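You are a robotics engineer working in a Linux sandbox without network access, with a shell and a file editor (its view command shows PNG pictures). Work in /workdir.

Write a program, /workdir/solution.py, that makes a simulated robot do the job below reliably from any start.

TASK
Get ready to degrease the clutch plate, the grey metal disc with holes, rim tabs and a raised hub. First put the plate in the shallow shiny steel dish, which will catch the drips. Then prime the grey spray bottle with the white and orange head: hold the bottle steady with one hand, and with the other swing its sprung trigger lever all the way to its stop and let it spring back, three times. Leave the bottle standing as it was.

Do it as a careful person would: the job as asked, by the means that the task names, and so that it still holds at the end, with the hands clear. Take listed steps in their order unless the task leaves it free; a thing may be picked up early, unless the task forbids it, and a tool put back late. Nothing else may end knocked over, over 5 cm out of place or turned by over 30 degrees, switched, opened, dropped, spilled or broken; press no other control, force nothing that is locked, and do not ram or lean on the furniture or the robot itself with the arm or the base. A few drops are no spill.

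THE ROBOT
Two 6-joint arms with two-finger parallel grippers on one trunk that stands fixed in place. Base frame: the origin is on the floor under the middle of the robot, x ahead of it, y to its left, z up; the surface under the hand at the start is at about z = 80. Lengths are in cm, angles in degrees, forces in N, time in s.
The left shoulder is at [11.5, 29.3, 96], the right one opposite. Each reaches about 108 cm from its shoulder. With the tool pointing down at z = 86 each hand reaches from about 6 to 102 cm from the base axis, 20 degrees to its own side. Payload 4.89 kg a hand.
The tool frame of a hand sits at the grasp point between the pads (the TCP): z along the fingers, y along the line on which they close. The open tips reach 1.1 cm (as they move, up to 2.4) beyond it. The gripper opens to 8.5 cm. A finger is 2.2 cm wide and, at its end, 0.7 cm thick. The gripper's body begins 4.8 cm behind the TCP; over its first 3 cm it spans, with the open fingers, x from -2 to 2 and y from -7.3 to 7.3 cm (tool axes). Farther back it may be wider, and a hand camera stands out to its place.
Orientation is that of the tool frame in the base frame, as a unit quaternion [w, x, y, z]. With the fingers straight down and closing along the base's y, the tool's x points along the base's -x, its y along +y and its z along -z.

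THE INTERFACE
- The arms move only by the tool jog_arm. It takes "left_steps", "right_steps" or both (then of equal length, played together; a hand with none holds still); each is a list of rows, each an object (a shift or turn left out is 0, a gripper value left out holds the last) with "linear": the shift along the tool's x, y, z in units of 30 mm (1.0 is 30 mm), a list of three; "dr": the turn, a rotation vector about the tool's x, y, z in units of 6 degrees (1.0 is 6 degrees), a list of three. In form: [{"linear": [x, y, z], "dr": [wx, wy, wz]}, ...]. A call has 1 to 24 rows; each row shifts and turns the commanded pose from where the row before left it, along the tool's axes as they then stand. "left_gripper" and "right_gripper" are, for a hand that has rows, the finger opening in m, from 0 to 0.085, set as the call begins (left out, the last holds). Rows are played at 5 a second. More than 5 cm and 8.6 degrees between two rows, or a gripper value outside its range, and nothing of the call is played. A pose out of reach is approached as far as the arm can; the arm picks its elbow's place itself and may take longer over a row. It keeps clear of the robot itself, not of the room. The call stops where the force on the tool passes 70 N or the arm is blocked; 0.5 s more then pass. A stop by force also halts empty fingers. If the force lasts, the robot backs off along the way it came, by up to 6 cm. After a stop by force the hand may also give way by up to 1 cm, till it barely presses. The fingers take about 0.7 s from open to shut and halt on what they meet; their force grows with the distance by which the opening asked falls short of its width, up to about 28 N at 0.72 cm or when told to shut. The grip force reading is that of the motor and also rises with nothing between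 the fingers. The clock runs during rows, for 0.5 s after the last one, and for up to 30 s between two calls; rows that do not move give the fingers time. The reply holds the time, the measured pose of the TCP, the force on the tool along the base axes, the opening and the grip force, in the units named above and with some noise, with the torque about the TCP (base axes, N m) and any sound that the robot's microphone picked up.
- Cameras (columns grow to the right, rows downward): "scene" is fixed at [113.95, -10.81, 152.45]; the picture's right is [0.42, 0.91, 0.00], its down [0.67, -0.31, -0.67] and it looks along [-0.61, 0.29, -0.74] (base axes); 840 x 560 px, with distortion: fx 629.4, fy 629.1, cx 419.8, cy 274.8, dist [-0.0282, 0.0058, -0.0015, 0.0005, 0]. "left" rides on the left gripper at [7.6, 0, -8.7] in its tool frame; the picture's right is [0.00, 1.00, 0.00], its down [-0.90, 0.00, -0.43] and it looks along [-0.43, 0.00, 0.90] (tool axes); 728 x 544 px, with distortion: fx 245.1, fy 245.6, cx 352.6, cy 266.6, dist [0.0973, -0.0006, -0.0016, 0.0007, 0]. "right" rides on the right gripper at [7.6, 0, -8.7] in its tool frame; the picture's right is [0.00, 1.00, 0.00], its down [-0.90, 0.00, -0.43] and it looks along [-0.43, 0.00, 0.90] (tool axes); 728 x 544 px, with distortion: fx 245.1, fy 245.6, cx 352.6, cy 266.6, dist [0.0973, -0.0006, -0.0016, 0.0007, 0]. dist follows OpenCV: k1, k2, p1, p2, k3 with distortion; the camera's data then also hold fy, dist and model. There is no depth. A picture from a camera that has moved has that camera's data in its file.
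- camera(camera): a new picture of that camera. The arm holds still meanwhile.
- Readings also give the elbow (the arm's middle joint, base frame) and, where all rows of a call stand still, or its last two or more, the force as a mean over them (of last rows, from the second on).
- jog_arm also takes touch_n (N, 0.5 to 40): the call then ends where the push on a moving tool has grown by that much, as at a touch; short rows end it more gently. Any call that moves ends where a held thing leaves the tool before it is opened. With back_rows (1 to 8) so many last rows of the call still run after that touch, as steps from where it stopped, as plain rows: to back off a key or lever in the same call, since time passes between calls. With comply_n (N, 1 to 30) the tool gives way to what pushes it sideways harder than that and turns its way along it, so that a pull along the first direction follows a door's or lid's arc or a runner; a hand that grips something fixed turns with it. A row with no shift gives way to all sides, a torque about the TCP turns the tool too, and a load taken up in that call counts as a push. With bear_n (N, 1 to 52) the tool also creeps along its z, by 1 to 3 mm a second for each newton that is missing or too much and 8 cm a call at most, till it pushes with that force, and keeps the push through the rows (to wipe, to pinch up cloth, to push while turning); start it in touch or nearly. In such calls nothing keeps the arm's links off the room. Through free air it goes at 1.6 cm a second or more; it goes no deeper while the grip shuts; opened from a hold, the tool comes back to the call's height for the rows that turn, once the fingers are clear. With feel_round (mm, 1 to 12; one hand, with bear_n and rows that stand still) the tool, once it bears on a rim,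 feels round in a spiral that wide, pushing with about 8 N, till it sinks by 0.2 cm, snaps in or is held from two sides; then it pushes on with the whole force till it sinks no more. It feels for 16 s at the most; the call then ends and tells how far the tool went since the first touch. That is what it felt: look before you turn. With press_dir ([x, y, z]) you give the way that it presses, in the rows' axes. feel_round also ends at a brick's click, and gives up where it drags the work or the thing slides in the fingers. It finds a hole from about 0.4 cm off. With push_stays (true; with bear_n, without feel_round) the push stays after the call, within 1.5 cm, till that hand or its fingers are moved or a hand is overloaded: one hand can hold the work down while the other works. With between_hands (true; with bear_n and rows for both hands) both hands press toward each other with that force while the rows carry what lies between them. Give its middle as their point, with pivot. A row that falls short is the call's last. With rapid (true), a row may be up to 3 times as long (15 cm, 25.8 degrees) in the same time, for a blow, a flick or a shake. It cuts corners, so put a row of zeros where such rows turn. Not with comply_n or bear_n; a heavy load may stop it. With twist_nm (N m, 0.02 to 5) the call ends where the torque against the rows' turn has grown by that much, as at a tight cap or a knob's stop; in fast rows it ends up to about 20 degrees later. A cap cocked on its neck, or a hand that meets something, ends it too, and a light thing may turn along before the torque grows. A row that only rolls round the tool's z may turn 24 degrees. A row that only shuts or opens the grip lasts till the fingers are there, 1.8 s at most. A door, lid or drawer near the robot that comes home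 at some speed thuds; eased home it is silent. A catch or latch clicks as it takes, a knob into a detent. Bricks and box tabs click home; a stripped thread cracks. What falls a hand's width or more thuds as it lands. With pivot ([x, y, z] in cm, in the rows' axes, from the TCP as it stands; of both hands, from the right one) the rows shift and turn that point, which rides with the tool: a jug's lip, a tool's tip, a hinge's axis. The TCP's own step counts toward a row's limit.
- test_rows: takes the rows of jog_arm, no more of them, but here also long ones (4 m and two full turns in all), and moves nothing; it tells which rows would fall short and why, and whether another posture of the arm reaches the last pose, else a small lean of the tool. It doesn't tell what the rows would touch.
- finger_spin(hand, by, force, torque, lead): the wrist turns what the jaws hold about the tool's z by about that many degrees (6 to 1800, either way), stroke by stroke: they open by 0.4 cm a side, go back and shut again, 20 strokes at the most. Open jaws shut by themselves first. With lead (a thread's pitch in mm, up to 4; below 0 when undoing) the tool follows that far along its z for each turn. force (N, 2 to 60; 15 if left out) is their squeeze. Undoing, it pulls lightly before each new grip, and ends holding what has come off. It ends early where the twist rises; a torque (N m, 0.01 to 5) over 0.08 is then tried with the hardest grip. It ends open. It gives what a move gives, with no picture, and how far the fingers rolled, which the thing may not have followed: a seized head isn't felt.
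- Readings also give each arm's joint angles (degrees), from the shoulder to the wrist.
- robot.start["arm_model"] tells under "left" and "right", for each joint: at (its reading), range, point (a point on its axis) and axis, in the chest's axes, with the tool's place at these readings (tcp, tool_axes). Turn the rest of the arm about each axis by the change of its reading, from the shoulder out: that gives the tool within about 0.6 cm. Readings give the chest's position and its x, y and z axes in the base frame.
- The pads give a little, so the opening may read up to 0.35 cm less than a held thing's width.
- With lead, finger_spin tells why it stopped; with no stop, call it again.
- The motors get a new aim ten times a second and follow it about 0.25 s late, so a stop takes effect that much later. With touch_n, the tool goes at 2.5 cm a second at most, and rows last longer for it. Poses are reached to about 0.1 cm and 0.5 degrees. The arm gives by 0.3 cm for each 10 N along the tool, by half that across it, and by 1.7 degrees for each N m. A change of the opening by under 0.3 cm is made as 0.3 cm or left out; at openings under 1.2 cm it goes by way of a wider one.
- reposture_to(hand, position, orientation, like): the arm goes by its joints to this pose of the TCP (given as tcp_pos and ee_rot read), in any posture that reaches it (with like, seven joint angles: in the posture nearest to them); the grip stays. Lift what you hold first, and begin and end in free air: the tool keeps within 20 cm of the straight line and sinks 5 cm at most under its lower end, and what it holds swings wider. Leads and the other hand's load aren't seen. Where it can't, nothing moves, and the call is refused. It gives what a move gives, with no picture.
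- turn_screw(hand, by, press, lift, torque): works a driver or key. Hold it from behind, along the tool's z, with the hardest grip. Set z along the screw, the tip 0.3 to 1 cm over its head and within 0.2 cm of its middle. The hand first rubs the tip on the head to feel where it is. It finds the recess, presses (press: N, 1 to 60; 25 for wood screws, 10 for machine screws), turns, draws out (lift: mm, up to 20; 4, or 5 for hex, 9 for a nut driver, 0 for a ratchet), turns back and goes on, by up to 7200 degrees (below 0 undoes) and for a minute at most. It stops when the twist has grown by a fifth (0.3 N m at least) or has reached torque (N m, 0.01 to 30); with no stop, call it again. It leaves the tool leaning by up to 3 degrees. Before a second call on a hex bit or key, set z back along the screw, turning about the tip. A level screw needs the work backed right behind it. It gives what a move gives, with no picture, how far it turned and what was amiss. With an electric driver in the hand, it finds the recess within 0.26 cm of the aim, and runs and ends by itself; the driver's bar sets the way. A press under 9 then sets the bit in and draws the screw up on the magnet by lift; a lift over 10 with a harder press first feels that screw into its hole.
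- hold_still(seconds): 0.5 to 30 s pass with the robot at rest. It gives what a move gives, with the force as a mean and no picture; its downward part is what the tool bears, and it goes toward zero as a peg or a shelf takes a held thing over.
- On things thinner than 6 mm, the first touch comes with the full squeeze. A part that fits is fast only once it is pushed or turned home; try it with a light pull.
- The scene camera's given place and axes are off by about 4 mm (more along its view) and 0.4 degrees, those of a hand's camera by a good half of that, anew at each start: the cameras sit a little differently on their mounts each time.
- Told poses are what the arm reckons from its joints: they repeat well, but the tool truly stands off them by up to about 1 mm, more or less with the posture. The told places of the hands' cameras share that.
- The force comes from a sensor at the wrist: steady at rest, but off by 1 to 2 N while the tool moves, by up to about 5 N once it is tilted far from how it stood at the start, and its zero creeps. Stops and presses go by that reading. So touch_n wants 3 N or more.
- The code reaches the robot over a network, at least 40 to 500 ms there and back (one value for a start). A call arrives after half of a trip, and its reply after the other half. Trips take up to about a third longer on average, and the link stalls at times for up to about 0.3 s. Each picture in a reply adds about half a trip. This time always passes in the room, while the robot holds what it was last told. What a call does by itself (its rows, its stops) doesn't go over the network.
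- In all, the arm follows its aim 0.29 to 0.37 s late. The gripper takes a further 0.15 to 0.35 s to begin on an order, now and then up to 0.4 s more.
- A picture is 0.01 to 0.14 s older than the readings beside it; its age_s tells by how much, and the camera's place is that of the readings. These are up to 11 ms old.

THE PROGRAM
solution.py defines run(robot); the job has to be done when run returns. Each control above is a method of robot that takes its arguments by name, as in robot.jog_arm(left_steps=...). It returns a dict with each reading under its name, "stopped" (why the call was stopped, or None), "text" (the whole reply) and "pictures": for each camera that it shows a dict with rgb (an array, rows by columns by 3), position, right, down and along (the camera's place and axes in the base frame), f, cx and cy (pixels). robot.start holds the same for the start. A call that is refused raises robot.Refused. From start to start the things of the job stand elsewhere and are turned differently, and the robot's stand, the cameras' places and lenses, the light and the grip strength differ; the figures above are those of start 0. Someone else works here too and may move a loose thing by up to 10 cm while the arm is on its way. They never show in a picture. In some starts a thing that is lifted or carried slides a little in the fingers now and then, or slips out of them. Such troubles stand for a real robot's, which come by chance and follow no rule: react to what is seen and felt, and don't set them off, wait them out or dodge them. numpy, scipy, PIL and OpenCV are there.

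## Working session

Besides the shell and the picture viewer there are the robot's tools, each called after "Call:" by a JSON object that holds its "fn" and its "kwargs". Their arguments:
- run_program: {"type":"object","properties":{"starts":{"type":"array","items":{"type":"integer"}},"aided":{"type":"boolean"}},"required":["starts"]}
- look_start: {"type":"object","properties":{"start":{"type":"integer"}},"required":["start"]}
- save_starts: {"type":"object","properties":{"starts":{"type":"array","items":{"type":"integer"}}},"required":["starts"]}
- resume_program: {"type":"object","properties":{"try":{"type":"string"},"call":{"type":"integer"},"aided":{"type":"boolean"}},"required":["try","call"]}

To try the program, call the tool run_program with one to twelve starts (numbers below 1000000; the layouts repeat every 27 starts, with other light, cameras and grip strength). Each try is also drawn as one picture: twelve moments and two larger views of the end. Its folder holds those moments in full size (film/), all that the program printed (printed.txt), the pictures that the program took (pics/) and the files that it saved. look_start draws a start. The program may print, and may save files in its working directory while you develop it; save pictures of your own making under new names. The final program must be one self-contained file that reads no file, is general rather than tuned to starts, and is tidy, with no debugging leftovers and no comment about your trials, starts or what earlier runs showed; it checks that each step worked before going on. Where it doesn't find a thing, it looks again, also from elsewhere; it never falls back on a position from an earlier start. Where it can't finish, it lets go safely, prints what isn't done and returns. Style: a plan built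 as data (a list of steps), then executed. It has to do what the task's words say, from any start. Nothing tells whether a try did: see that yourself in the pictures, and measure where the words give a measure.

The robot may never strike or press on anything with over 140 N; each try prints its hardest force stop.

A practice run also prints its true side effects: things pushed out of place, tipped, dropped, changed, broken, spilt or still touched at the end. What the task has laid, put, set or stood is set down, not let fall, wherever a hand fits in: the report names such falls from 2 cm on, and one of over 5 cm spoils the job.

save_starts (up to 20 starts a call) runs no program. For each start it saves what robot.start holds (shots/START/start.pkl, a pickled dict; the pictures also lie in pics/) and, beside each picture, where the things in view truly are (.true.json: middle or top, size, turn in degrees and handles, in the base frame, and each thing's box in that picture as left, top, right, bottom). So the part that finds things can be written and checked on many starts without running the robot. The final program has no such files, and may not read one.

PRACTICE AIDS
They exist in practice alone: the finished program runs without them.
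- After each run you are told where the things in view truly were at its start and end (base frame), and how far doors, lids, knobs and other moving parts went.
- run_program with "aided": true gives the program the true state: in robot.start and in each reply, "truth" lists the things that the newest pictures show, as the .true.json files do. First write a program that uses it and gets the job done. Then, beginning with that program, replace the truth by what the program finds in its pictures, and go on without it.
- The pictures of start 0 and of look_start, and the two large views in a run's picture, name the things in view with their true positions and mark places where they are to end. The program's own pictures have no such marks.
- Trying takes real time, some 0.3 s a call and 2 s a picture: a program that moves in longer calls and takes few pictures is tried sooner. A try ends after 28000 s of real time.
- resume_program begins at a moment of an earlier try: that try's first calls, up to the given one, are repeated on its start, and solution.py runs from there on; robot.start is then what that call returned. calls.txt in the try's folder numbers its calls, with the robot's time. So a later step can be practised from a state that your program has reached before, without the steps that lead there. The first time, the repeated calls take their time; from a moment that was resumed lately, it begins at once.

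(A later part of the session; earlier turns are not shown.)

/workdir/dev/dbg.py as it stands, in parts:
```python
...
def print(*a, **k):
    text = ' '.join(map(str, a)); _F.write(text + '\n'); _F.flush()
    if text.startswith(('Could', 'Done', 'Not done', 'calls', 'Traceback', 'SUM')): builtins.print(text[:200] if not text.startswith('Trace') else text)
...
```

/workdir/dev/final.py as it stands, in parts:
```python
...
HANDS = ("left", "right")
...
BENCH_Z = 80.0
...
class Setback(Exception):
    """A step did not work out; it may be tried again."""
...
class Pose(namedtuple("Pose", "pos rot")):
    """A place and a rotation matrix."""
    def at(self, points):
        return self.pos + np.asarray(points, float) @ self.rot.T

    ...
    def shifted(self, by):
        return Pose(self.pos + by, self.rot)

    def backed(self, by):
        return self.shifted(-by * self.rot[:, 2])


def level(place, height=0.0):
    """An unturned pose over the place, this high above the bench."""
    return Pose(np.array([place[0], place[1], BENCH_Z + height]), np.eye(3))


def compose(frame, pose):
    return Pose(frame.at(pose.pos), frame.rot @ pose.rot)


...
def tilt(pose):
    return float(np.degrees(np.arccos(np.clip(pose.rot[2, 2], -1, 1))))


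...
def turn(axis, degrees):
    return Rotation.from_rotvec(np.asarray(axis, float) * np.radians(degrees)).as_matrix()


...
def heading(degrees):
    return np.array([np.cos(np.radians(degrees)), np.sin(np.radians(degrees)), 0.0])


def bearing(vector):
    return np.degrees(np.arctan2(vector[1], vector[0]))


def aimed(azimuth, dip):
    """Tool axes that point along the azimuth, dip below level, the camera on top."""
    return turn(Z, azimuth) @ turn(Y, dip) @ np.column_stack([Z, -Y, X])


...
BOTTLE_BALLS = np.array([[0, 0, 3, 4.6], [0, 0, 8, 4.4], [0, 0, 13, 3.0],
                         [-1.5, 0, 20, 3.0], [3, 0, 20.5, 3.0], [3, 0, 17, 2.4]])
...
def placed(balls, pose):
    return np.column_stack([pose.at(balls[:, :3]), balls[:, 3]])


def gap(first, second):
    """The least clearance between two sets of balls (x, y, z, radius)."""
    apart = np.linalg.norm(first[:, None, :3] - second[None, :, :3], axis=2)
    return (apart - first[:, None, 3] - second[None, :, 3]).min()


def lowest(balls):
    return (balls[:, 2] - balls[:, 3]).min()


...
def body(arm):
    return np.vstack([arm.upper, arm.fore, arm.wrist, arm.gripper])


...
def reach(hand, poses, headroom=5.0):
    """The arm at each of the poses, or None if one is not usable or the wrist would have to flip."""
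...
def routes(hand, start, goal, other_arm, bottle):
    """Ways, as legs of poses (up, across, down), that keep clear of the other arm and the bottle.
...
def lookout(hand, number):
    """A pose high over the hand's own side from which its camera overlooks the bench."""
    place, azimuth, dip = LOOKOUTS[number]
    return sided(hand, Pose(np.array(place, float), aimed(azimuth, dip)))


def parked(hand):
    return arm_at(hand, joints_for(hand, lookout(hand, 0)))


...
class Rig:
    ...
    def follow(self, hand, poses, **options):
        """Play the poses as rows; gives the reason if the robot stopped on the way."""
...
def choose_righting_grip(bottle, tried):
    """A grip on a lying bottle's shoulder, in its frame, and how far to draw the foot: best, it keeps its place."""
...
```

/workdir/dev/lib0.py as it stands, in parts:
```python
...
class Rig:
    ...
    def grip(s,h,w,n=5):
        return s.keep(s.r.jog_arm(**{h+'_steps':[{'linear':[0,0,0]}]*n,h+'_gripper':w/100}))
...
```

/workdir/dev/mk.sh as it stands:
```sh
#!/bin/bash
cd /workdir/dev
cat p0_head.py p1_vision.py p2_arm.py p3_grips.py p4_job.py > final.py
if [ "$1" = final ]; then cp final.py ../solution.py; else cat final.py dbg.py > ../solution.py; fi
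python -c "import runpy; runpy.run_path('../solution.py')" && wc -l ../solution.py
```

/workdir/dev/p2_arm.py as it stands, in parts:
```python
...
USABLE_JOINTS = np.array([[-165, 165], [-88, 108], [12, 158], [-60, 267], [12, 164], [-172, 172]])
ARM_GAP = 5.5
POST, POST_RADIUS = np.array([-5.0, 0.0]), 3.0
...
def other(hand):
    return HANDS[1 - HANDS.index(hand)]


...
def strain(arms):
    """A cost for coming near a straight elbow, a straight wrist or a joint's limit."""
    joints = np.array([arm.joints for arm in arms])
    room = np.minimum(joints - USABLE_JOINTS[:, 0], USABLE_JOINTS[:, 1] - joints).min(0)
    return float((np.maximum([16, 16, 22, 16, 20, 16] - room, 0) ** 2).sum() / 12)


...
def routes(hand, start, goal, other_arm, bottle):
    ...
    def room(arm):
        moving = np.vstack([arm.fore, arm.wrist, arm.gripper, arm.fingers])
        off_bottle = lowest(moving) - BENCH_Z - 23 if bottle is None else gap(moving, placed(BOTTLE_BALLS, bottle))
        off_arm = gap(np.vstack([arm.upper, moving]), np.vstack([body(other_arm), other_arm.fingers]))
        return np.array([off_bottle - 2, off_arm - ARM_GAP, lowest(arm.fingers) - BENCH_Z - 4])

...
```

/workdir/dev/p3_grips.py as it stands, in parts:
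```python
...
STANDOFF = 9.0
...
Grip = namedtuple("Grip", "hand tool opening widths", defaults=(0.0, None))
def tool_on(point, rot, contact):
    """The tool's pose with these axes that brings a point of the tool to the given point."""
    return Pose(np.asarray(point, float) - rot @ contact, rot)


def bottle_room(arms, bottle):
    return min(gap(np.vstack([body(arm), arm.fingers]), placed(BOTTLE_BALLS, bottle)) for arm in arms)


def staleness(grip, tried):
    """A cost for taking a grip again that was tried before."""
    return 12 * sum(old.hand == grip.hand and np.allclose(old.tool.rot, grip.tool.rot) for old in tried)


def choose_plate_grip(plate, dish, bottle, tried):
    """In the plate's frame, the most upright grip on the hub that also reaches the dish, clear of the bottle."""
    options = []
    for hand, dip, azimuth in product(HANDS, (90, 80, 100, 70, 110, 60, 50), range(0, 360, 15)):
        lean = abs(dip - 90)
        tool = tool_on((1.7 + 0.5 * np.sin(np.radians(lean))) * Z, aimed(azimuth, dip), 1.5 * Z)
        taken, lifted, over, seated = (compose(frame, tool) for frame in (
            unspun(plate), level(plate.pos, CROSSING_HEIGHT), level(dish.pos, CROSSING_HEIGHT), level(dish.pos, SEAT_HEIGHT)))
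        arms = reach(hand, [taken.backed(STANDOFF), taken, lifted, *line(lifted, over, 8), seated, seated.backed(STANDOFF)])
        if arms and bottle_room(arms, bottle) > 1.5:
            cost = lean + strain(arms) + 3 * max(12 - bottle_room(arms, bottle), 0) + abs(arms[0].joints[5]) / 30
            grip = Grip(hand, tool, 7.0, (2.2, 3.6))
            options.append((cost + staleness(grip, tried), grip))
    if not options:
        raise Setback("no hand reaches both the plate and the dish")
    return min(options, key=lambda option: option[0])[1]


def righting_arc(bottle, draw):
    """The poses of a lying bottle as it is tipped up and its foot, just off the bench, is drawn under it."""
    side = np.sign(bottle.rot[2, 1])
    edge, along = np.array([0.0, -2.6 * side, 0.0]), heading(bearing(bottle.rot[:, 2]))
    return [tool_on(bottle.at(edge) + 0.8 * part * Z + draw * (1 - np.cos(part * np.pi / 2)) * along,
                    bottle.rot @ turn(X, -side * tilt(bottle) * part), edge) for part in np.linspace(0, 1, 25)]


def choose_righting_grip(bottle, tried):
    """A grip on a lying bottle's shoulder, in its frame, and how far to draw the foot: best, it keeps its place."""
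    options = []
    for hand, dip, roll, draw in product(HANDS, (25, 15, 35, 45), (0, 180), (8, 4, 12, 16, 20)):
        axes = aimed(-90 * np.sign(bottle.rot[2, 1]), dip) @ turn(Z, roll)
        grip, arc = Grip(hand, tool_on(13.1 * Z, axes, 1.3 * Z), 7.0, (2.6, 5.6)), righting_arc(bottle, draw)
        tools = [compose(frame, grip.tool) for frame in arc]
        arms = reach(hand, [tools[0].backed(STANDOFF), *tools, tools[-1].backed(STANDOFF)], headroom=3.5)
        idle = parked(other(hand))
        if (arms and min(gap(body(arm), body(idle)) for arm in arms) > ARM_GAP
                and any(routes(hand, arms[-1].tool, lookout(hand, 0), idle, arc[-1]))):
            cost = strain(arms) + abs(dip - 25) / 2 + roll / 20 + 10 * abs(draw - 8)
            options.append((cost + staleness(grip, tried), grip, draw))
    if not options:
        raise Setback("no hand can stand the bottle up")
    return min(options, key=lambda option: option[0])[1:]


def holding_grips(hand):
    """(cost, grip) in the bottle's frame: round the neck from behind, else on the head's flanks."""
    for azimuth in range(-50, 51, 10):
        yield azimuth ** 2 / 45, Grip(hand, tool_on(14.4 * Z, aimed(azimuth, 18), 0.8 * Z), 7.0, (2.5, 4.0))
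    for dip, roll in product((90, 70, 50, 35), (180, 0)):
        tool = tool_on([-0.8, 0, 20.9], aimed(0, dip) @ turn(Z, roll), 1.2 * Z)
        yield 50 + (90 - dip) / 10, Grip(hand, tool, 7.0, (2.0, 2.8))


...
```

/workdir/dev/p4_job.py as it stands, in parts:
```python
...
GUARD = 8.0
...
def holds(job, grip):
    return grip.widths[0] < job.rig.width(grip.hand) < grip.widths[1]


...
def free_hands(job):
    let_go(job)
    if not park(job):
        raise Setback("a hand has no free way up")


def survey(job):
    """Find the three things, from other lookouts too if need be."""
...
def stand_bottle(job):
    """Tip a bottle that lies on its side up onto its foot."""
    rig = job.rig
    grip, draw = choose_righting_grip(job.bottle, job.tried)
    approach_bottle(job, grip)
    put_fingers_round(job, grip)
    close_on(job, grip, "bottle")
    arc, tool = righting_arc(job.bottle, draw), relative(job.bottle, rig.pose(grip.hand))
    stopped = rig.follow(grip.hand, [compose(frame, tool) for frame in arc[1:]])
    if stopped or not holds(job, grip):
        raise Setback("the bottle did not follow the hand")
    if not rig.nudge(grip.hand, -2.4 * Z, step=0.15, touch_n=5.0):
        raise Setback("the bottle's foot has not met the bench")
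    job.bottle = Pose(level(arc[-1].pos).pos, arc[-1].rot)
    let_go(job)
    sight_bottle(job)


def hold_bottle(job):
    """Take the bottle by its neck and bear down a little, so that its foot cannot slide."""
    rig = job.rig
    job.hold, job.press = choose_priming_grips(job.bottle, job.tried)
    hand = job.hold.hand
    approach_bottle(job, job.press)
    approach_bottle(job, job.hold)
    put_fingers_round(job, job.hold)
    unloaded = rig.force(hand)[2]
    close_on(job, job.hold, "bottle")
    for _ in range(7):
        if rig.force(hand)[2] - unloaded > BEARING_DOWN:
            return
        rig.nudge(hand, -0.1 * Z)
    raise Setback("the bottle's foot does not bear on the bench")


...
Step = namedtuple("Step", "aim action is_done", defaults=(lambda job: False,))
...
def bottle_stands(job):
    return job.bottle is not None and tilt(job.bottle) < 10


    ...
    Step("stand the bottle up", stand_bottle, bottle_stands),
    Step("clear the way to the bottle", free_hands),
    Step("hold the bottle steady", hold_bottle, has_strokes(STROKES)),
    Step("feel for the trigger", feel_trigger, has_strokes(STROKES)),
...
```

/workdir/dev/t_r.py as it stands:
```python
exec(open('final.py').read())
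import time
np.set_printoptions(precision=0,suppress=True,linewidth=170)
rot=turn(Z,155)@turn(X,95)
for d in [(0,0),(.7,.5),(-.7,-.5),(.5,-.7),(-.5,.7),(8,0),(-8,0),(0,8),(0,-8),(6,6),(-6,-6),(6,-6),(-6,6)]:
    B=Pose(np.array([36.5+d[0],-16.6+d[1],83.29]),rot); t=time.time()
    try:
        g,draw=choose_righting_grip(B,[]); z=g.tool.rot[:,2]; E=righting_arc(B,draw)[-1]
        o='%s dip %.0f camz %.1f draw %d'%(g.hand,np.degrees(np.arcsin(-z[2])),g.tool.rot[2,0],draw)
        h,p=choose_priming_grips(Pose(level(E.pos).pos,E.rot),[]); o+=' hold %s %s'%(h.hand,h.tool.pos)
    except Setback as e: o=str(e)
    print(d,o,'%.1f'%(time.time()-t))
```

```bash
cd /workdir && cut -c1-220 runs/016_start19/log.txt | grep -v push | head -90
```

```text
      P ((63.7, 24.8, 83.6), 0, 2) start
      D ((63.7, 24.8, 82.1), 0, 0) start
      B ((40.5, -5.9, 82.3), -25.0, 95) start
      T -0.0 start
== raise the hands #0 t102
== find the plate, the dish and the bottle #0 t102
   found [array([64.02, 24.25, 81.9 ]), array([63.68, 23.97, 80.  ]), array([ 36.62, -16.68,  83.29])] err [ 0.32 -0.55] err [-0.02 -0.83] 
== take the hand away from the dish #3 t102
== stand the bottle up #3 t102
   righting right az -90 dip 45 8
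   bottle ('q2.24', 3, '[ 36.34 -16.3   83.29]', 155, '')
   bottle ('q0.86', 3, '[ 35.98 -16.03  83.29]', 154, '')
   bottle ('q0.96', 3, '[ 36.27 -16.1   83.29]', 155, '')
   bottle ('q0.73', 3, '[ 36.29 -16.12  83.29]', 155, '')
   bottle None
   bottle None
      B ((40.2, -5.9, 82.2), -25.0, 95) #31 t153 set_fingers<close_on<g<stand_bottle L[ 48.  36. 122.] R[42.3 -3.4 83. ]
   closed bottle 4.29 38.5
   STOP stopped in row 17 (right hand): the held thing left the tool; the commanded pose is now the measured one #32 t158 follow<stand_bottle<act<run L[ 48.   35.9 122. ] R[39.8 -8.6 95.2]
      B ((38.8, -8.8, 90.8), -26.0, 30) #32 t158 follow<stand_bottle<act<run L[ 48.   35.9 122. ] R[39.8 -8.6 95.2]
   setback: the bottle did not follow the hand
Could not stand the bottle up: the bottle did not follow the hand.
== raise the hands #32 t158
      B ((41.4, 4.0, 82.2), -40.0, 95) #33 t160 set_fingers<let_go<free_hands<act L[ 48.  36. 122.] R[39.8 -8.6 95.2]
== find the plate, the dish and the bottle #38 t174
   found [array([64.03, 24.23, 81.9 ]), array([63.8 , 23.74, 80.  ]), array([35.2 , -5.59, 83.29])] err [ 0.33 -0.57] err [ 0.1  -1.06] 
== take the hand away from the dish #41 t174
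== stand the bottle up #41 t174
   righting left az -90 dip 45 8
   bottle ('q1.88', 3, '[34.94 -5.4  83.29]', 141, '')
   bottle ('q1.12', 3, '[34.71 -5.25 83.29]', 140, '')
   bottle ('q1.29', 3, '[34.99 -5.37 83.29]', 141, '')
   bottle ('q1.25', 3, '[34.74 -5.2  83.29]', 140, '')
   bottle None
   bottle None
   closed bottle 4.56 38.2
   STOP stopped in row 16 (left hand): the held thing left the tool; the commanded pose is now the measured one #69 t216 follow<stand_bottle<act<run L[40.   1.1 94.9] R[ 48.  -36.  121.8]
      B ((47.2, 8.6, 82.5), -38.0, 93) #69 t216 follow<stand_bottle<act<run L[40.   1.1 94.9] R[ 48.  -36.  121.8]
   setback: the bottle did not follow the hand
Could not stand the bottle up: the bottle did not follow the hand.
== raise the hands #69 t216
      B ((47.5, 8.8, 82.2), -38.0, 95) #70 t219 set_fingers<let_go<free_hands<act L[40.   1.1 94.9] R[ 48.  -36.  121.8]
== find the plate, the dish and the bottle #74 t229
   found [array([64.01, 24.2 , 81.9 ]), array([63.79, 23.73, 80.  ]), array([41.64, -1.02, 83.29])] err [ 0.31 -0.6 ] err [ 0.09 -1.07] 
== take the hand away from the dish #77 t229
== stand the bottle up #77 t229
   righting left az -90 dip 25 8
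   bottle ('q1.63', 3, '[41.7  -1.06 83.29]', 144, '')
   bottle ('q1.22', 3, '[41.45 -0.85 83.29]', 143, '')
   bottle ('q1.52', 3, '[41.49 -0.85 83.29]', 143, '')
   bottle ('q1.15', 3, '[41.48 -0.82 83.29]', 143, '')
   bottle ('q0.98', 3, '[41.5  -0.84 83.29]', 143, '')
   bottle None
   closed bottle 4.64 38.8
      B ((44.4, 4.2, 91.4), -36.0, 19) #105 t274 follow<stand_bottle<act<run L[44.   2.3 95.1] R[ 48.  -36.  121.8]
   STOP stopped in row 4 (left hand): the force on the tool changed by as much as was asked; the commanded pose now li #106 t275 follow<slide<nudge<stand_bottle L[44.   2.4 95. ] R[ 48.  -36.  121.8]
      B ((43.3, 4.3, 91.2), -39.0, 22) #107 t278 set_fingers<let_go<stand_bottle<act L[44.   2.3 95. ] R[ 48.  -36.  121.8]
      B ((36.8, -1.8, 91.6), -35.0, 7) #108 t282 follow<slide<let_go<stand_bottle L[39.1 -4.2 98.7] R[ 48.  -36.  121.8]
   bottle None
   setback: no camera shows the bottle
Could not stand the bottle up: no camera shows the bottle.
== raise the hands #111 t282
      B ((36.8, -2.0, 106.9), -35.0, 8) #113 t287 follow<travel<park<free_hands L[ 39.2  -4.3 114. ] R[ 48.  -36.  121.8]
   SOUND heard: thud #114 t293 follow<travel<park<free_hands L[ 48.   35.9 122.5] R[ 48.  -36.  121.8]
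      B ((43.5, 32.4, 82.3), -14.0, 95) #114 t293 follow<travel<park<free_hands L[ 48.   35.9 122.5] R[ 48.  -36.  121.8]
== find the plate, the dish and the bottle #115 t294
   found [array([64.02, 24.23, 81.9 ]), array([63.8 , 23.73, 80.  ]), array([41.71, 21.19, 83.29])] err [ 0.32 -0.57] err [ 0.1  -1.07] 
== take the hand away from the dish #118 t294
== stand the bottle up #118 t294
   righting left az -90 dip 35 8
   bottle ('q1.74', 3, '[41.41 21.19 83.29]', 166, '')
   bottle ('q0.96', 3, '[41.19 21.27 83.29]', 165, '')
   bottle ('q1.05', 3, '[41.52 21.18 83.29]', 166, '')
   bottle ('q0.74', 3, '[41.54 21.24 83.29]', 166, '')
   bottle ('q0.33', 3, '[41.61 21.23 83.29]', 166, '')
   bottle None
   closed bottle 4.61 38.3
      B ((42.3, 27.4, 91.4), -13.0, 13) #146 t338 follow<stand_bottle<act<run L[42.6 25.2 95.3] R[ 48.  -36.  121.8]
   STOP stopped in row 4 (left hand): the force on the tool changed by as much as was asked; the commanded pose now li #147 t339 follow<slide<nudge<stand_bottle L[42.6 25.2 95.2] R[ 48.  -36.  121.8]
      B ((42.9, 29.9, 91.3), -12.0, 1) #148 t342 set_fingers<let_go<stand_bottle<act L[42.6 25.2 95.2] R[ 48.  -36.  121.8]
   bottle None
   setback: no camera shows the bottle
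Could not stand the bottle up: no camera shows the bottle.
== raise the hands #152 t346
== find the plate, the dish and the bottle #155 t357
   found [array([63.94, 24.2 , 81.9 ]), array([63.85, 23.78, 80.  ]), array([43.78, 29.7 , 80.  ])] err [ 0.24 -0.6 ] err [ 0.15 -1.02] err [0.13 0.14] -0
== take the hand away from the dish #158 t357
== clear the way to the bottle #158 t357
== hold the bottle steady #158 t357
   grips right az -20 dip 18 left az-140 dip 35
```

View /workdir/runs/016_start19/film.png

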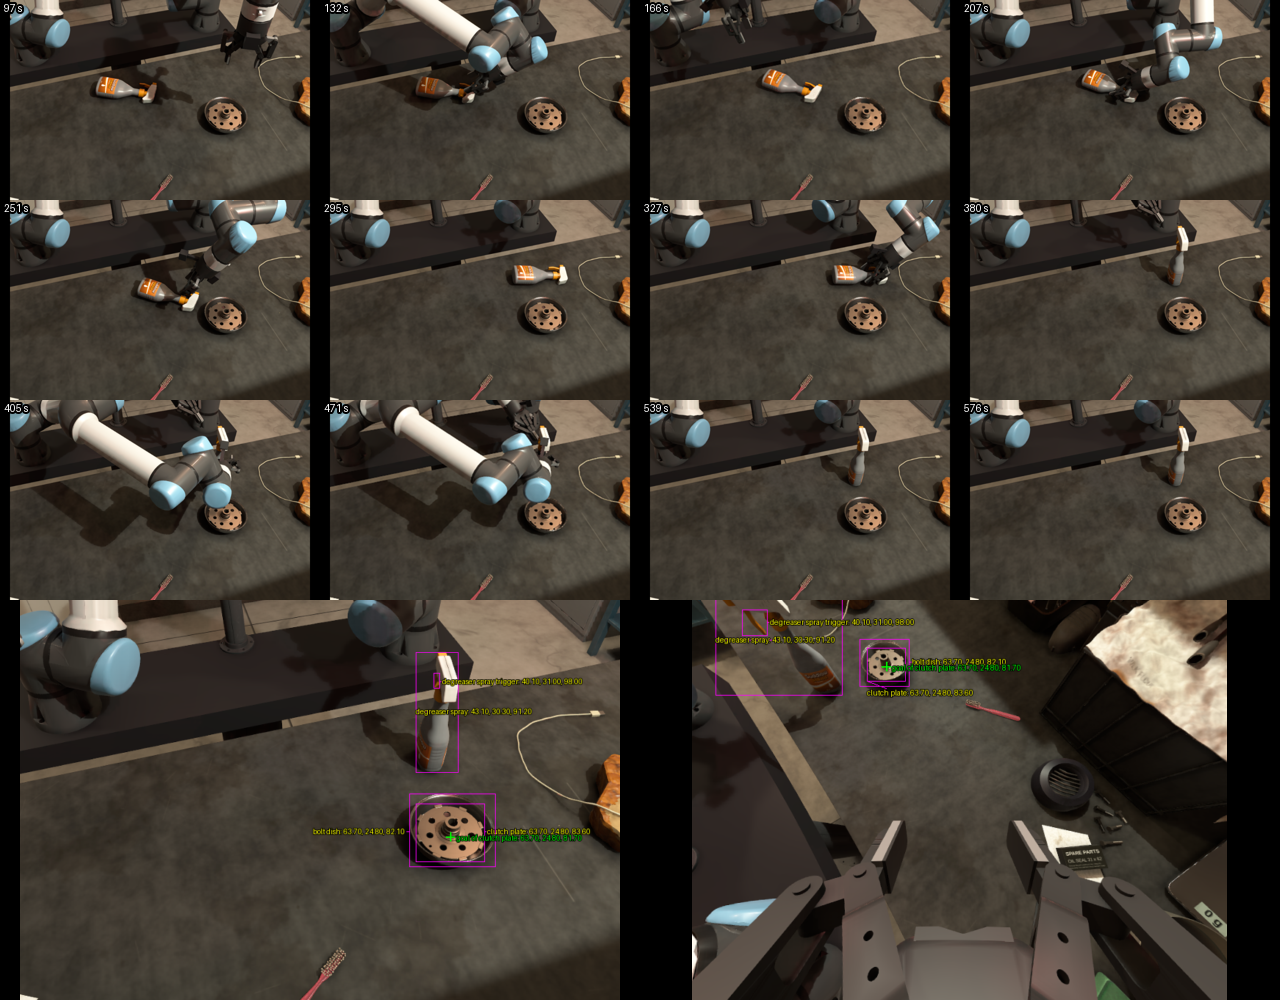

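```bash
cd /workdir/dev && grep -c "held thing" ../runs/012_start19/log.txt; python - <<'EOF'
s=open('p3_grips.py').read()
a=s.index("def righting_arc"); b=s.index("def choose_righting_grip")
s=s[:a]+'''def righting_arc(bottle, draw):
    """The poses of a lying bottle as it is drawn along, then tipped up over its foot's edge, which stays on the bench."""
    side = np.sign(bottle.rot[2, 1])
    edge, along = np.array([0.0, -2.1 * side, 0.5]), heading(bearing(bottle.rot[:, 2]))
    stages = [(far, 84) for far in np.arange(0, draw, 1.5)] + [(draw, lean) for lean in np.linspace(84, 0, 22)]
    return [bottle] + [tool_on(level(bottle.at(edge), edge[2]).pos + far * along,
                               bottle.rot @ turn(X, side * (lean - tilt(bottle))), edge) for far, lean in stages]


'''+s[b:]
s=s.replace("(0, 180), (8, 4, 12, 16, 20)):","(0, 180), range(0, 21, 4)):").replace("10 * abs(draw - 8)","10 * draw")
s=s.replace("tool_on(13.1 * Z, axes, 1.3 * Z)","tool_on(13.2 * Z, axes, 0.9 * Z)")
s=s.replace("and how far to draw the foot: best, it keeps its place.","and how far to draw it to have room for the arc.")
open('p3_grips.py','w').write(s)
s=open('p4_job.py').read()
a=s.index("    stopped = rig.follow(grip.hand, [compose(frame, tool) for frame in arc[1:]])"); b=s.index("def hold_bottle")
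s=s[:a]+'''    stopped = rig.follow(grip.hand, [compose(frame, tool) for frame in arc[1:]], touch_n=3 * GUARD)
    if stopped or not holds(job, grip):
        raise Setback("the bottle did not follow the hand")
    job.bottle = arc[-1]
    free_hands(job)
    survey(job)
    if not bottle_stands(job):
        raise Setback("the bottle has fallen back")


'''+s[b:]
s=s.replace('''    Step("clear the way to the bottle", free_hands),\n''','')
open('p4_job.py','w').write(s)
EOF
./mk.sh && python t_r.py
```

```text
0
1276 ../solution.py
(0, 0) right dip 45 camz -0.7 draw 4 hold right [-1.  0. 15.] 4.7
(0.7, 0.5) right dip 45 camz -0.7 draw 0 hold right [-1.  0. 15.] 4.4
(-0.7, -0.5) right dip 45 camz -0.7 draw 4 hold right [-1.  0. 15.] 3.6
(0.5, -0.7) right dip 45 camz -0.7 draw 4 hold right [-1.  0. 15.] 6.7
(-0.5, 0.7) right dip 45 camz -0.7 draw 0 hold right [-1.  0. 15.] 5.4
(8, 0) right dip 45 camz -0.7 draw 0 hold right [-1.  0. 15.] 8.7
(-8, 0) right dip 45 camz -0.7 draw 12 hold right [-1.  0. 15.] 1.4
(0, 8) right dip 45 camz -0.7 draw 0 hold right [-1.  0. 15.] 2.3
(0, -8) right dip 45 camz -0.7 draw 8 hold right [-1.  0. 15.] 6.2
(6, 6) right dip 45 camz -0.7 draw 0 hold right [-1.  0. 15.] 10.9
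(-6, -6) right dip 45 camz -0.7 draw 12 hold right [-1.  0. 15.] 1.9
(6, -6) right dip 25 camz 0.9 draw 0 hold right [-1.  0. 15.] 5.2
(-6, 6) right dip 45 camz -0.7 draw 8 hold right [-1.  0. 15.] 2.4
```

Call:
{"fn": "resume_program", "kwargs": {"try": "013_start19", "call": 51, "aided": true}}

```text
start 19: the program ran to its end; ended at 483 s after 181 calls; force stops 0; side effects: none; picture: runs/017_start19/film.png
truly, at the start (base frame, cm): clutch plate middle [68.0, -0.6, 81.7], turned 115.0 degrees; bolt dish middle [63.7, 24.8, 82.1], turned 42.0 degrees; degreaser spray middle [40.5, -5.9, 82.3], turned -25.0 degrees; degreaser spray trigger middle [40.6, 1.5, 81.7], turned to -0.0 degrees (shut 0.0, open 20.0); charging cable middle [58.4, 58.8, 81.9]; taped parcel middle [67.4, 59.4, 82.5], turned -90.0 degrees
truly, at the end (base frame, cm): clutch plate middle [63.7, 24.8, 83.6], turned 115.0 degrees; bolt dish middle [63.7, 24.8, 82.1], turned 42.0 degrees; degreaser spray middle [39.1, -5.8, 82.2], turned -21.0 degrees; degreaser spray trigger middle [38.6, 1.6, 81.6], turned to -0.0 degrees (shut 0.0, open 20.0)
truly, parts that move: degreaser spray trigger turns from 0 (shut) to 20 (open) degrees: -0 at the start, -0 to -0 on the way, -0 at the end
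Could not stand the bottle up: there is no free way for the right hand.
Could not stand the bottle up: there is no free way for the right hand.
Could not stand the bottle up: there is no free way for the right hand.
Could not stand the bottle up: there is no free way for the right hand.
Could not stand the bottle up: jog_arm was refused: row 1 steps farther than a row can; nothing moved.
Could not stand the bottle up: there is no free way for the right hand.
Could not stand the bottle up: jog_arm was refused: row 1 steps farther than a row can; nothing moved.
Could not stand the bottle up: there is no free way for the right hand.
Could not stand the bottle up: jog_arm was refused: row 1 steps farther than a row can; nothing moved.
Could not stand the bottle up: there is no free way for the right hand.
Could not stand the bottle up: jog_arm was refused: row 1 steps farther than a row can; nothing moved.
Not done: stand the bottle up; hold the bottle steady; feel for the trigger; work the trigger, stroke 1; work the trigger, stroke 2; work the trigger, stroke 3; let go of the bottle; check that the pl
SUM travel [] angles [] ['right az -90 dip 45', 'right az -90 dip 45', 'right az -90 dip 45', 'right az -90 dip 45', 'right az -90 dip 35', 'right az -90 dip 45', 'right az -90 dip 35', 'right az -90 
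calls 177 cpu 160
```

```bash
cd /workdir && cut -c1-220 runs/017_start19/log.txt | grep -v push | head -60; cd dev; cat > t_r2.py <<'EOF'
exec(open('final.py').read())
np.set_printoptions(precision=1,suppress=True,linewidth=170)
B=Pose(np.array([36.62,-16.67,83.29]),turn(Z,155)@turn(X,95))
g,d=choose_righting_grip(B,[]); print(g,d)
goal=compose(B,g.tool).backed(9)
a=reach('right',[goal])[0]; L=parked('left')
print(gap(np.vstack([a.fore,a.wrist,a.gripper,a.fingers]),placed(BOTTLE_BALLS,B)), lowest(a.fingers), gap(body(a),np.vstack([body(L),L.fingers])))
for h in range(0,30,4):
    a=reach('right',[goal.shifted(h*Z)]); print(h,a and (a[0].joints,gap(body(a[0]),np.vstack([body(L),L.fingers]))))
print(len(list(routes('right',lookout('right',0),goal,L,B))))
EOF
python t_r2.py
```

```text
      P ((63.7, 24.8, 83.6), 0, 2) start
      D ((63.7, 24.8, 82.1), 0, 0) start
      B ((40.5, -5.9, 82.3), -25.0, 95) start
      T -0.0 start
== raise the hands #0 t102
== find the plate, the dish and the bottle #0 t102
   found [array([64.02, 24.25, 81.9 ]), array([63.68, 23.97, 80.  ]), array([ 36.62, -16.67,  83.29])] err [ 0.32 -0.55] err [-0.02 -0.83] 
== take the hand away from the dish #3 t102
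== stand the bottle up #3 t102
   righting right az -90 dip 45 4
   setback: there is no free way for the right hand
Could not stand the bottle up: there is no free way for the right hand.
== raise the hands #4 t116
== find the plate, the dish and the bottle #4 t116
   found [array([64.01, 24.25, 81.9 ]), array([63.67, 23.97, 80.  ]), array([ 36.61, -16.65,  83.29])] err [ 0.31 -0.55] err [-0.03 -0.83] 
== take the hand away from the dish #7 t116
== stand the bottle up #7 t116
   righting right az -90 dip 45 4
   setback: there is no free way for the right hand
Could not stand the bottle up: there is no free way for the right hand.
== raise the hands #8 t132
== find the plate, the dish and the bottle #8 t132
   found [array([64.01, 24.24, 81.9 ]), array([63.82, 23.74, 80.  ]), array([ 36.63, -16.69,  83.29])] err [ 0.31 -0.56] err [ 0.12 -1.06] 
== take the hand away from the dish #11 t132
== stand the bottle up #11 t132
   righting right az -90 dip 45 4
   setback: there is no free way for the right hand
Could not stand the bottle up: there is no free way for the right hand.
== raise the hands #12 t150
== find the plate, the dish and the bottle #12 t150
   found [array([64.  , 24.25, 81.9 ]), array([63.82, 23.74, 80.  ]), array([ 36.62, -16.68,  83.29])] err [ 0.3  -0.55] err [ 0.12 -1.06] 
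== take the hand away from the dish #15 t150
== stand the bottle up #15 t150
   righting right az -90 dip 45 4
   setback: there is no free way for the right hand
Could not stand the bottle up: there is no free way for the right hand.
== raise the hands #16 t168
== find the plate, the dish and the bottle #16 t168
   found [array([64.  , 24.25, 81.9 ]), array([63.67, 23.98, 80.  ]), array([ 36.6 , -16.66,  83.29])] err [ 0.3  -0.55] err [-0.03 -0.82] 
== take the hand away from the dish #19 t168
== stand the bottle up #19 t168
   righting right az -90 dip 35 8
   bottle ('q2.28', 3, '[ 36.36 -16.33  83.29]', 155, '')
   bottle ('q0.97', 3, '[ 36.34 -16.19  83.29]', 155, '')
   bottle ('q0.70', 3, '[ 36.34 -16.18  83.29]', 155, '')
   bottle ('q0.68', 3, '[ 36.32 -16.17  83.29]', 155, '')
   bottle ('q0.31', 3, '[ 36.29 -16.06  83.29]', 155, '')
   bottle None
      B ((40.2, -5.9, 82.3), -24.0, 95) #47 t219 set_fingers<close_on<g<stand_bottle L[ 48.   35.9 122. ] R[42.2 -3.8 82.9]
   closed bottle 4.48 38.2
   setback: jog_arm was refused: row 1 steps farther than a row can; nothing moved
Could not stand the bottle up: jog_arm was refused: row 1 steps farther than a row can; nothing moved.
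== raise the hands #47 t219
== find the plate, the dish and the bottle #54 t238
   found [array([64.01, 24.25, 81.9 ]), array([63.79, 23.77, 80.  ]), array([ 36.39, -16.71,  83.29])] err [ 0.31 -0.55] err [ 0.09 -1.03] 
== take the hand away from the dish #57 t238
== stand the bottle up #57 t238
   righting right az -90 dip 45 4
   setback: there is no free way for the right hand
Could not stand the bottle up: there is no free way for the right hand.
Grip(hand='right', tool=Pose(pos=array([-0. ,  0.6, 13.8]), rot=array([[-0. ,  1. ,  0. ],
       [ 0.7,  0. , -0.7],
       [-0.7, -0. , -0.7]])), opening=7.0, widths=(2.6, 5.6)) 4
1.8156781829185311 86.18174772678438 16.630556649519068
0 (array([ 42.2,  48.9,  59.7,  60.9, 107.3, -15.1]), np.float64(16.630556649519068))
4 (array([ 42.2,  47.1,  56.9,  56.3, 107.3, -15.1]), np.float64(14.014391142132528))
8 (array([ 42.2,  45.8,  53.3,  51.4, 107.3, -15.1]), np.float64(11.902658420679384))
12 (array([ 42.2,  45. ,  48.8,  46.1, 107.3, -15.1]), np.float64(10.484564462004826))
16 (array([ 42.2,  44.9,  43.1,  40.3, 107.3, -15.1]), np.float64(9.940590712617151))
20 (array([ 42.2,  45.7,  35.9,  33.9, 107.3, -15.1]), np.float64(10.355581152709902))
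24 (array([ 42.2,  47.9,  25.8,  26.1, 107.3, -15.1]), np.float64(10.731319464873197))
28 None
0
```

```bash
cd /workdir/dev && python - <<'EOF'
s=open('p2_arm.py').read()
s=s.replace("lowest(moving) - BENCH_Z - 23 if","lowest(moving) - BENCH_Z - 23.5 if").replace("np.array([off_bottle - 2, off_arm","np.array([off_bottle - BOTTLE_GAP, off_arm")
s=s.replace("ARM_GAP = 5.5","ARM_GAP, BOTTLE_GAP = 5.5, 1.5")
open('p2_arm.py','w').write(s)
s=open('p3_grips.py').read()
s=s.replace("bottle_room(arms, bottle) > 1.5:","bottle_room(arms, bottle) > BOTTLE_GAP:")
s=s.replace("stages = [(far, 84) for far in np.arange(0, draw, 1.5)] + [(draw, lean) for lean in np.linspace(84, 0, 22)]",
"stages = [(0, 90), *product(np.arange(0, draw, 1.5), [84]), *product([draw], np.linspace(84, 0, 22))]")
a=s.index("def choose_righting_grip"); b=s.index("def holding_grips")
s=s[:a]+'''def choose_righting_grip(bottle, tried):
    """A grip on a lying bottle's shoulder, in its frame, and how far to draw it to have room for the arc."""
    options = []
    for hand, dip, roll, draw in product(HANDS, (25, 15, 35, 45), (0, 180), range(0, 21, 4)):
        axes = aimed(-90 * np.sign(bottle.rot[2, 1]), dip) @ turn(Z, roll)
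        grip = Grip(hand, tool_on(13.2 * Z, axes, 0.9 * Z), 7.0, (2.6, 5.6))
        tools = [compose(frame, grip.tool) for frame in righting_arc(bottle, draw)]
        arms = reach(hand, [tools[0].backed(STANDOFF), *tools, tools[-1].backed(STANDOFF)], headroom=3.5)
        if arms:
            cost = strain(arms) + abs(dip - 25) / 2 + roll / 20 + 5 * draw + staleness(grip, tried)
            options.append((cost, grip, draw, arms))
    for _, grip, draw, arms in sorted(options, key=lambda option: option[0]):
        idle, home = parked(other(grip.hand)), lookout(grip.hand, 0)
        if (min(gap(body(arm), body(idle)) for arm in arms) > ARM_GAP
                and any(routes(grip.hand, home, arms[0].tool, idle, bottle))
                and any(routes(grip.hand, arms[-1].tool, home, idle, righting_arc(bottle, draw)[-1]))):
            return grip, draw
    raise Setback("no hand can stand the bottle up")


'''+s[b:]
open('p3_grips.py','w').write(s)
EOF
./mk.sh && python t_r.py
```

```text
1278 ../solution.py
(0, 0) right dip 45 camz -0.7 draw 4 hold right [-1.  0. 15.] 3.7
(0.7, 0.5) right dip 45 camz -0.7 draw 0 hold right [-1.  0. 15.] 2.4
(-0.7, -0.5) right dip 45 camz -0.7 draw 4 hold right [-1.  0. 15.] 2.4
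(0.5, -0.7) right dip 45 camz -0.7 draw 4 hold right [-1.  0. 15.] 4.8
(-0.5, 0.7) right dip 45 camz -0.7 draw 0 hold right [-1.  0. 15.] 2.6
(8, 0) right dip 45 camz -0.7 draw 0 hold right [-1.  0. 15.] 1.9
(-8, 0) left dip 45 camz -0.7 draw 16 hold right [-1.  0. 15.] 1.0
(0, 8) left dip 35 camz -0.8 draw 4 hold right [-1.  0. 15.] 1.2
(0, -8) right dip 45 camz -0.7 draw 8 hold right [-1.  0. 15.] 1.5
(6, 6) right dip 45 camz -0.7 draw 0 hold right [-1.  0. 15.] 2.2
(-6, -6) left dip 45 camz -0.7 draw 16 hold right [-1.  0. 15.] 0.9
(6, -6) right dip 25 camz 0.9 draw 0 hold right [-1.  0. 15.] 1.0
(-6, 6) left dip 45 camz -0.7 draw 12 hold right [-1.  0. 15.] 1.0
```

Call:
{"fn": "resume_program", "kwargs": {"try": "013_start19", "call": 51, "aided": true}}

```text
start 19: the program ran to its end; ended at 355 s after 164 calls; force stops 0; side effects: spray was pushed out of place; picture: runs/018_start19/film.png
truly, at the start (base frame, cm): clutch plate middle [68.0, -0.6, 81.7], turned 115.0 degrees; bolt dish middle [63.7, 24.8, 82.1], turned 42.0 degrees; degreaser spray middle [40.5, -5.9, 82.3], turned -25.0 degrees; degreaser spray trigger middle [40.6, 1.5, 81.7], turned to -0.0 degrees (shut 0.0, open 20.0); charging cable middle [58.4, 58.8, 81.9]; taped parcel middle [67.4, 59.4, 82.5], turned -90.0 degrees
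truly, at the end (base frame, cm): clutch plate middle [63.7, 24.8, 83.6], turned 115.0 degrees; bolt dish middle [63.7, 24.8, 82.1], turned 42.0 degrees; degreaser spray middle [35.7, -14.6, 91.2], turned -31.0 degrees; degreaser spray trigger middle [33.1, -13.1, 98.0], turned to -0.0 degrees (shut 0.0, open 20.0)
truly, parts that move: degreaser spray trigger turns from 0 (shut) to 20 (open) degrees: -0 at the start, -0 to 20 on the way, -0 at the end
Done: the plate lies in the dish, and the bottle is primed and stands.
SUM travel [1.47, 1.54, 1.6] angles [20.0, 20.0, 20.0] ['right az -90 dip 45', 'left az+180 dip 35', 'right az  +0 dip 18']
calls 164 cpu 25
```

```bash
cd /workdir && cut -c1-220 runs/018_start19/log.txt | grep -v push | sed -n 9,30p
```

```text
== stand the bottle up #3 t102
   righting right az -90 dip 45 4
   bottle ('q2.25', 3, '[ 36.34 -16.29  83.29]', 155, '')
   bottle ('q0.61', 3, '[ 36.03 -16.03  83.29]', 154, '')
   bottle ('q0.74', 3, '[ 36.3  -16.15  83.29]', 155, '')
   bottle ('q0.66', 3, '[ 36.32 -16.09  83.29]', 155, '')
   bottle None
   bottle None
      B ((40.1, -5.9, 82.2), -25.0, 95) #31 t147 set_fingers<close_on<g<stand_bottle L[ 48.  36. 122.] R[42.2 -3.6 82.7]
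   closed bottle 4.45 38.1
      B ((37.1, -12.4, 91.4), -27.0, 13) #32 t158 follow<stand_bottle<act<run L[ 48.  36. 122.] R[ 37.8 -13.   94.5]
      B ((36.5, -13.7, 91.4), -27.0, 6) #33 t160 follow<stand_bottle<act<run L[ 48.  36. 122.] R[ 36.9 -14.7  94.4]
      B ((35.3, -14.3, 91.3), -31.0, 3) #34 t163 set_fingers<let_go<free_hands<stand_bottle L[ 48.  36. 122.] R[ 36.9 -14.8  94.4]
      B ((35.7, -14.6, 91.2), -31.0, 0) #35 t168 follow<slide<let_go<free_hands L[ 48.  36. 122.] R[ 34.3 -20.4 100.1]
   found [array([64.04, 24.24, 81.9 ]), array([63.81, 23.74, 80.  ]), array([ 36.52, -15.34,  80.  ])] err [ 0.34 -0.56] err [ 0.11 -1.06] err [-0.13  0.21] -1
== hold the bottle steady #42 t177
   grips right az  +0 dip 18 left az+180 dip 35
   bottle ('q2.20', 3, '[ 36.71 -15.26  80.  ]', 149, 'err [-0.26  0.05] 0')
   bottle ('q2.32', 3, '[ 36.74 -15.32  80.  ]', 148, 'err [-0.31  0.08] -1')
   bottle ('q1.68', 3, '[ 36.83 -15.33  80.  ]', 149, 'err [-0.39  0.05] 0')
   bottle ('q1.67', 3, '[ 36.87 -15.34  80.  ]', 149, 'err [-0.44  0.03] 0')
   bottle ('q1.67', 3, '[ 36.82 -15.31  80.  ]', 149, 'err [-0.38  0.03] 0')
```

Call:
{"fn": "run_program", "kwargs": {"starts": [7,8,9,10,11,12], "aided": true}}

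```text
start 7: the program ran to its end; ended at 218 s after 193 calls; force stops 0; side effects: none; picture: runs/019_start7/film.png
truly, at the start (base frame, cm): clutch plate middle [88.0, 14.0, 81.7], turned -133.0 degrees; bolt dish middle [64.2, -3.8, 82.1], turned -65.0 degrees; degreaser spray middle [40.8, -12.5, 91.2], turned -30.0 degrees; degreaser spray trigger middle [38.1, -10.9, 98.0], turned to -0.0 degrees (shut 0.0, open 20.0); fan cowl middle [88.9, -45.0, 82.3], turned -60.0 degrees; oil seal box middle [78.8, -62.4, 81.3], turned -28.0 degrees; charging cable middle [63.4, 53.8, 81.9]; paper sheet middle [77.6, -62.7, 80.0], its own corners [[77.2, -51.1, 80.0], [69.5, -66.2, 80.0], [78.2, -73.7, 80.0], [85.3, -59.8, 80.0]], 100% lying open; taped parcel middle [72.4, 54.4, 82.5], turned -90.0 degrees; 35 mm case bolt middle [89.7, -59.4, 80.7], turned -110.0 degrees; 40 mm case bolt middle [93.1, -57.4, 80.7], turned -65.0 degrees; 40 mm case bolt middle [96.0, -54.4, 80.7], turned -90.0 degrees; 45 mm case bolt middle [88.4, -64.3, 80.7], turned -30.0 degrees; toothbrush middle [89.1, -13.1, 80.7], turned 125.0 degrees; 30 mm case bolt middle [92.0, -62.0, 80.7], turned -20.0 degrees; 30 mm case bolt middle [95.6, -60.9, 80.7], turned -98.0 degrees
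truly, at the end (base frame, cm): clutch plate middle [64.2, -4.1, 83.6], turned -132.0 degrees; bolt dish middle [64.2, -4.1, 82.1], turned -64.0 degrees; degreaser spray middle [40.7, -12.6, 91.2], turned -30.0 degrees; degreaser spray trigger middle [38.1, -11.1, 98.0], turned to -0.0 degrees (shut 0.0, open 20.0)
truly, parts that move: degreaser spray trigger turns from 0 (shut) to 20 (open) degrees: -0 at the start, -0 to 20 on the way, -0 at the end
Done: the plate lies in the dish, and the bottle is primed and stands.
SUM travel [1.56, 1.5, 1.58] angles [20.0, 20.0, 20.0] ['left az+165 dip 90', 'left az-170 dip 35', 'right az  +0 dip 18']
calls 193 cpu 17

start 8: the program ran to its end; ended at 211 s after 163 calls; force stops 0; side effects: none; picture: runs/019_start8/film.png
truly, at the start (base frame, cm): clutch plate middle [65.3, 1.3, 81.7], turned -25.0 degrees; bolt dish middle [72.0, 26.6, 82.1], turned 53.0 degrees; degreaser spray middle [38.1, -16.1, 91.2], turned -65.0 degrees; degreaser spray trigger middle [36.9, -13.3, 98.0], turned to -0.0 degrees (shut 0.0, open 20.0); charging cable middle [58.4, 53.8, 81.9]; taped parcel middle [67.4, 54.4, 82.5], turned -90.0 degrees; toothbrush middle [84.1, -13.1, 80.7], turned 125.0 degrees
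truly, at the end (base frame, cm): clutch plate middle [72.0, 26.5, 83.6], turned -25.0 degrees; bolt dish middle [72.0, 26.5, 82.1], turned 53.0 degrees; degreaser spray middle [38.1, -16.2, 91.2], turned -66.0 degrees; degreaser spray trigger middle [36.9, -13.4, 98.0], turned to -0.0 degrees (shut 0.0, open 20.0); charging cable middle [58.4, 53.8, 81.9]
truly, parts that move: degreaser spray trigger turns from 0 (shut) to 20 (open) degrees: -0 at the start, -0 to 20 on the way, -0 at the end
Done: the plate lies in the dish, and the bottle is primed and stands.
SUM travel [1.55, 1.67, 1.52] angles [20.0, 20.0, 20.0] ['left az+150 dip 90', 'left az+170 dip 35', 'right az  +0 dip 18']
calls 163 cpu 15

start 9: the program ran to its end; ended at 210 s after 162 calls; force stops 0; side effects: none; picture: runs/019_start9/film.png
truly, at the start (base frame, cm): clutch plate middle [80.3, 18.7, 81.7], turned -33.0 degrees; bolt dish middle [58.7, 2.8, 82.1], turned -15.0 degrees; degreaser spray middle [37.8, -23.0, 91.2], turned -53.0 degrees; degreaser spray trigger middle [35.9, -20.6, 98.0], turned to -0.0 degrees (shut 0.0, open 20.0); charging cable middle [58.4, 53.8, 81.9]; taped parcel middle [67.4, 54.4, 82.5], turned -90.0 degrees; toothbrush middle [84.1, -13.1, 80.7], turned 125.0 degrees
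truly, at the end (base frame, cm): clutch plate middle [58.7, 2.8, 83.6], turned -34.0 degrees; bolt dish middle [58.7, 2.8, 82.1], turned -15.0 degrees; degreaser spray middle [37.8, -23.1, 91.2], turned -53.0 degrees; degreaser spray trigger middle [36.0, -20.6, 98.0], turned to -0.0 degrees (shut 0.0, open 20.0)
truly, parts that move: degreaser spray trigger turns from 0 (shut) to 20 (open) degrees: -0 at the start, -0 to 20 on the way, -0 at the end
Done: the plate lies in the dish, and the bottle is primed and stands.
SUM travel [1.43, 1.69, 1.57] angles [20.0, 20.0, 20.0] ['left az+165 dip 90', 'left az+160 dip 35', 'right az  +0 dip 18']
calls 162 cpu 15

start 10: the program ran to its end; ended at 245 s after 171 calls; force stops 0; side effects: none; picture: runs/019_start10/film.png
truly, at the start (base frame, cm): clutch plate middle [82.1, 9.7, 81.7], turned -110.0 degrees; bolt dish middle [82.3, 30.5, 82.1], turned 34.0 degrees; degreaser spray middle [53.8, 15.0, 91.2], turned 146.0 degrees; degreaser spray trigger middle [56.4, 13.3, 98.0], turned to -0.0 degrees (shut 0.0, open 20.0); charging cable middle [63.4, 58.8, 81.9]; toothbrush middle [89.1, -8.1, 80.7], turned 125.0 degrees; taped parcel middle [72.4, 59.4, 82.5], turned -90.0 degrees; fan cowl middle [88.9, -40.0, 82.3], turned -60.0 degrees
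truly, at the end (base frame, cm): clutch plate middle [82.3, 30.4, 83.6], turned -113.0 degrees; bolt dish middle [82.3, 30.4, 82.1], turned 34.0 degrees; degreaser spray middle [53.9, 15.1, 91.2], turned 146.0 degrees; degreaser spray trigger middle [56.4, 13.3, 98.0], turned to -0.0 degrees (shut 0.0, open 20.0)
truly, parts that move: degreaser spray trigger turns from 0 (shut) to 20 (open) degrees: -0 at the start, -0 to 20 on the way, -0 at the end
Done: the plate lies in the dish, and the bottle is primed and stands.
SUM travel [1.5, 1.47, 1.55] angles [20.0, 20.0, 20.0] ['left az+165 dip 90', 'right az+170 dip 25', 'left az -30 dip 18']
calls 171 cpu 16

start 11: the program ran to its end; ended at 264 s after 193 calls; force stops 0; side effects: none; picture: runs/019_start11/film.png
truly, at the start (base frame, cm): clutch plate middle [80.9, 25.7, 81.7], turned 138.0 degrees; bolt dish middle [61.1, -6.6, 82.1], turned -83.0 degrees; degreaser spray middle [29.7, -5.9, 91.2], turned -49.0 degrees; degreaser spray trigger middle [27.7, -3.5, 98.0], turned to -0.0 degrees (shut 0.0, open 20.0); toothbrush middle [84.1, -13.1, 80.7], turned 125.0 degrees; fan cowl middle [83.9, -45.0, 82.3], turned -60.0 degrees; charging cable middle [58.4, 53.8, 81.9]
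truly, at the end (base frame, cm): clutch plate middle [61.2, -6.7, 83.6], turned 136.0 degrees; bolt dish middle [61.2, -6.7, 82.1], turned -83.0 degrees; degreaser spray middle [29.8, -5.8, 91.2], turned -49.0 degrees; degreaser spray trigger middle [27.8, -3.5, 98.0], turned to -0.0 degrees (shut 0.0, open 20.0)
truly, parts that move: degreaser spray trigger turns from 0 (shut) to 20 (open) degrees: -0 at the start, -0 to 20 on the way, -0 at the end
Could not grip the plate by its hub: the hub is not between the fingers.
Done: the plate lies in the dish, and the bottle is primed and stands.
SUM travel [1.61, 1.58, 1.67] angles [20.0, 20.0, 20.0] ['left az+180 dip 90', 'left az-165 dip 90', 'left az-160 dip 35', 'right az  +0 dip 18']
calls 193 cpu 24

start 12: the program ran to its end; ended at 282 s after 188 calls; force stops 0; side effects: none; picture: runs/019_start12/film.png
truly, at the start (base frame, cm): clutch plate middle [93.4, 22.3, 81.7], turned -144.0 degrees; bolt dish middle [68.6, 12.3, 82.1], turned 29.0 degrees; degreaser spray middle [49.0, 11.7, 91.2], turned -112.0 degrees; degreaser spray trigger middle [50.2, 14.5, 98.0], turned to -0.0 degrees (shut 0.0, open 20.0); charging cable middle [63.4, 53.8, 81.9]; taped parcel middle [72.4, 54.4, 82.5], turned -90.0 degrees; large USB plug middle [47.3, 67.6, 80.3], turned 79.0 degrees; toothbrush middle [89.1, -13.1, 80.7], turned 125.0 degrees
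truly, at the end (base frame, cm): clutch plate middle [68.5, 12.3, 83.6], turned -142.0 degrees; bolt dish middle [68.6, 12.3, 82.1], turned 29.0 degrees; degreaser spray middle [48.5, 11.9, 91.2], turned -106.0 degrees; degreaser spray trigger middle [49.4, 14.8, 98.0], turned to -0.0 degrees (shut 0.0, open 20.0)
truly, parts that move: degreaser spray trigger turns from 0 (shut) to 20 (open) degrees: -0 at the start, -0 to 20 on the way, -0 at the end
Could not grip the plate by its hub: the plate is not where it was.
Done: the plate lies in the dish, and the bottle is primed and stands.
SUM travel [1.58, 1.79, 1.64] angles [20.0, 20.0, 20.0] ['left az -75 dip 80', 'left az+180 dip 90', 'left az+180 dip 25', 'right az +10 dip 18']
calls 188 cpu 23
```

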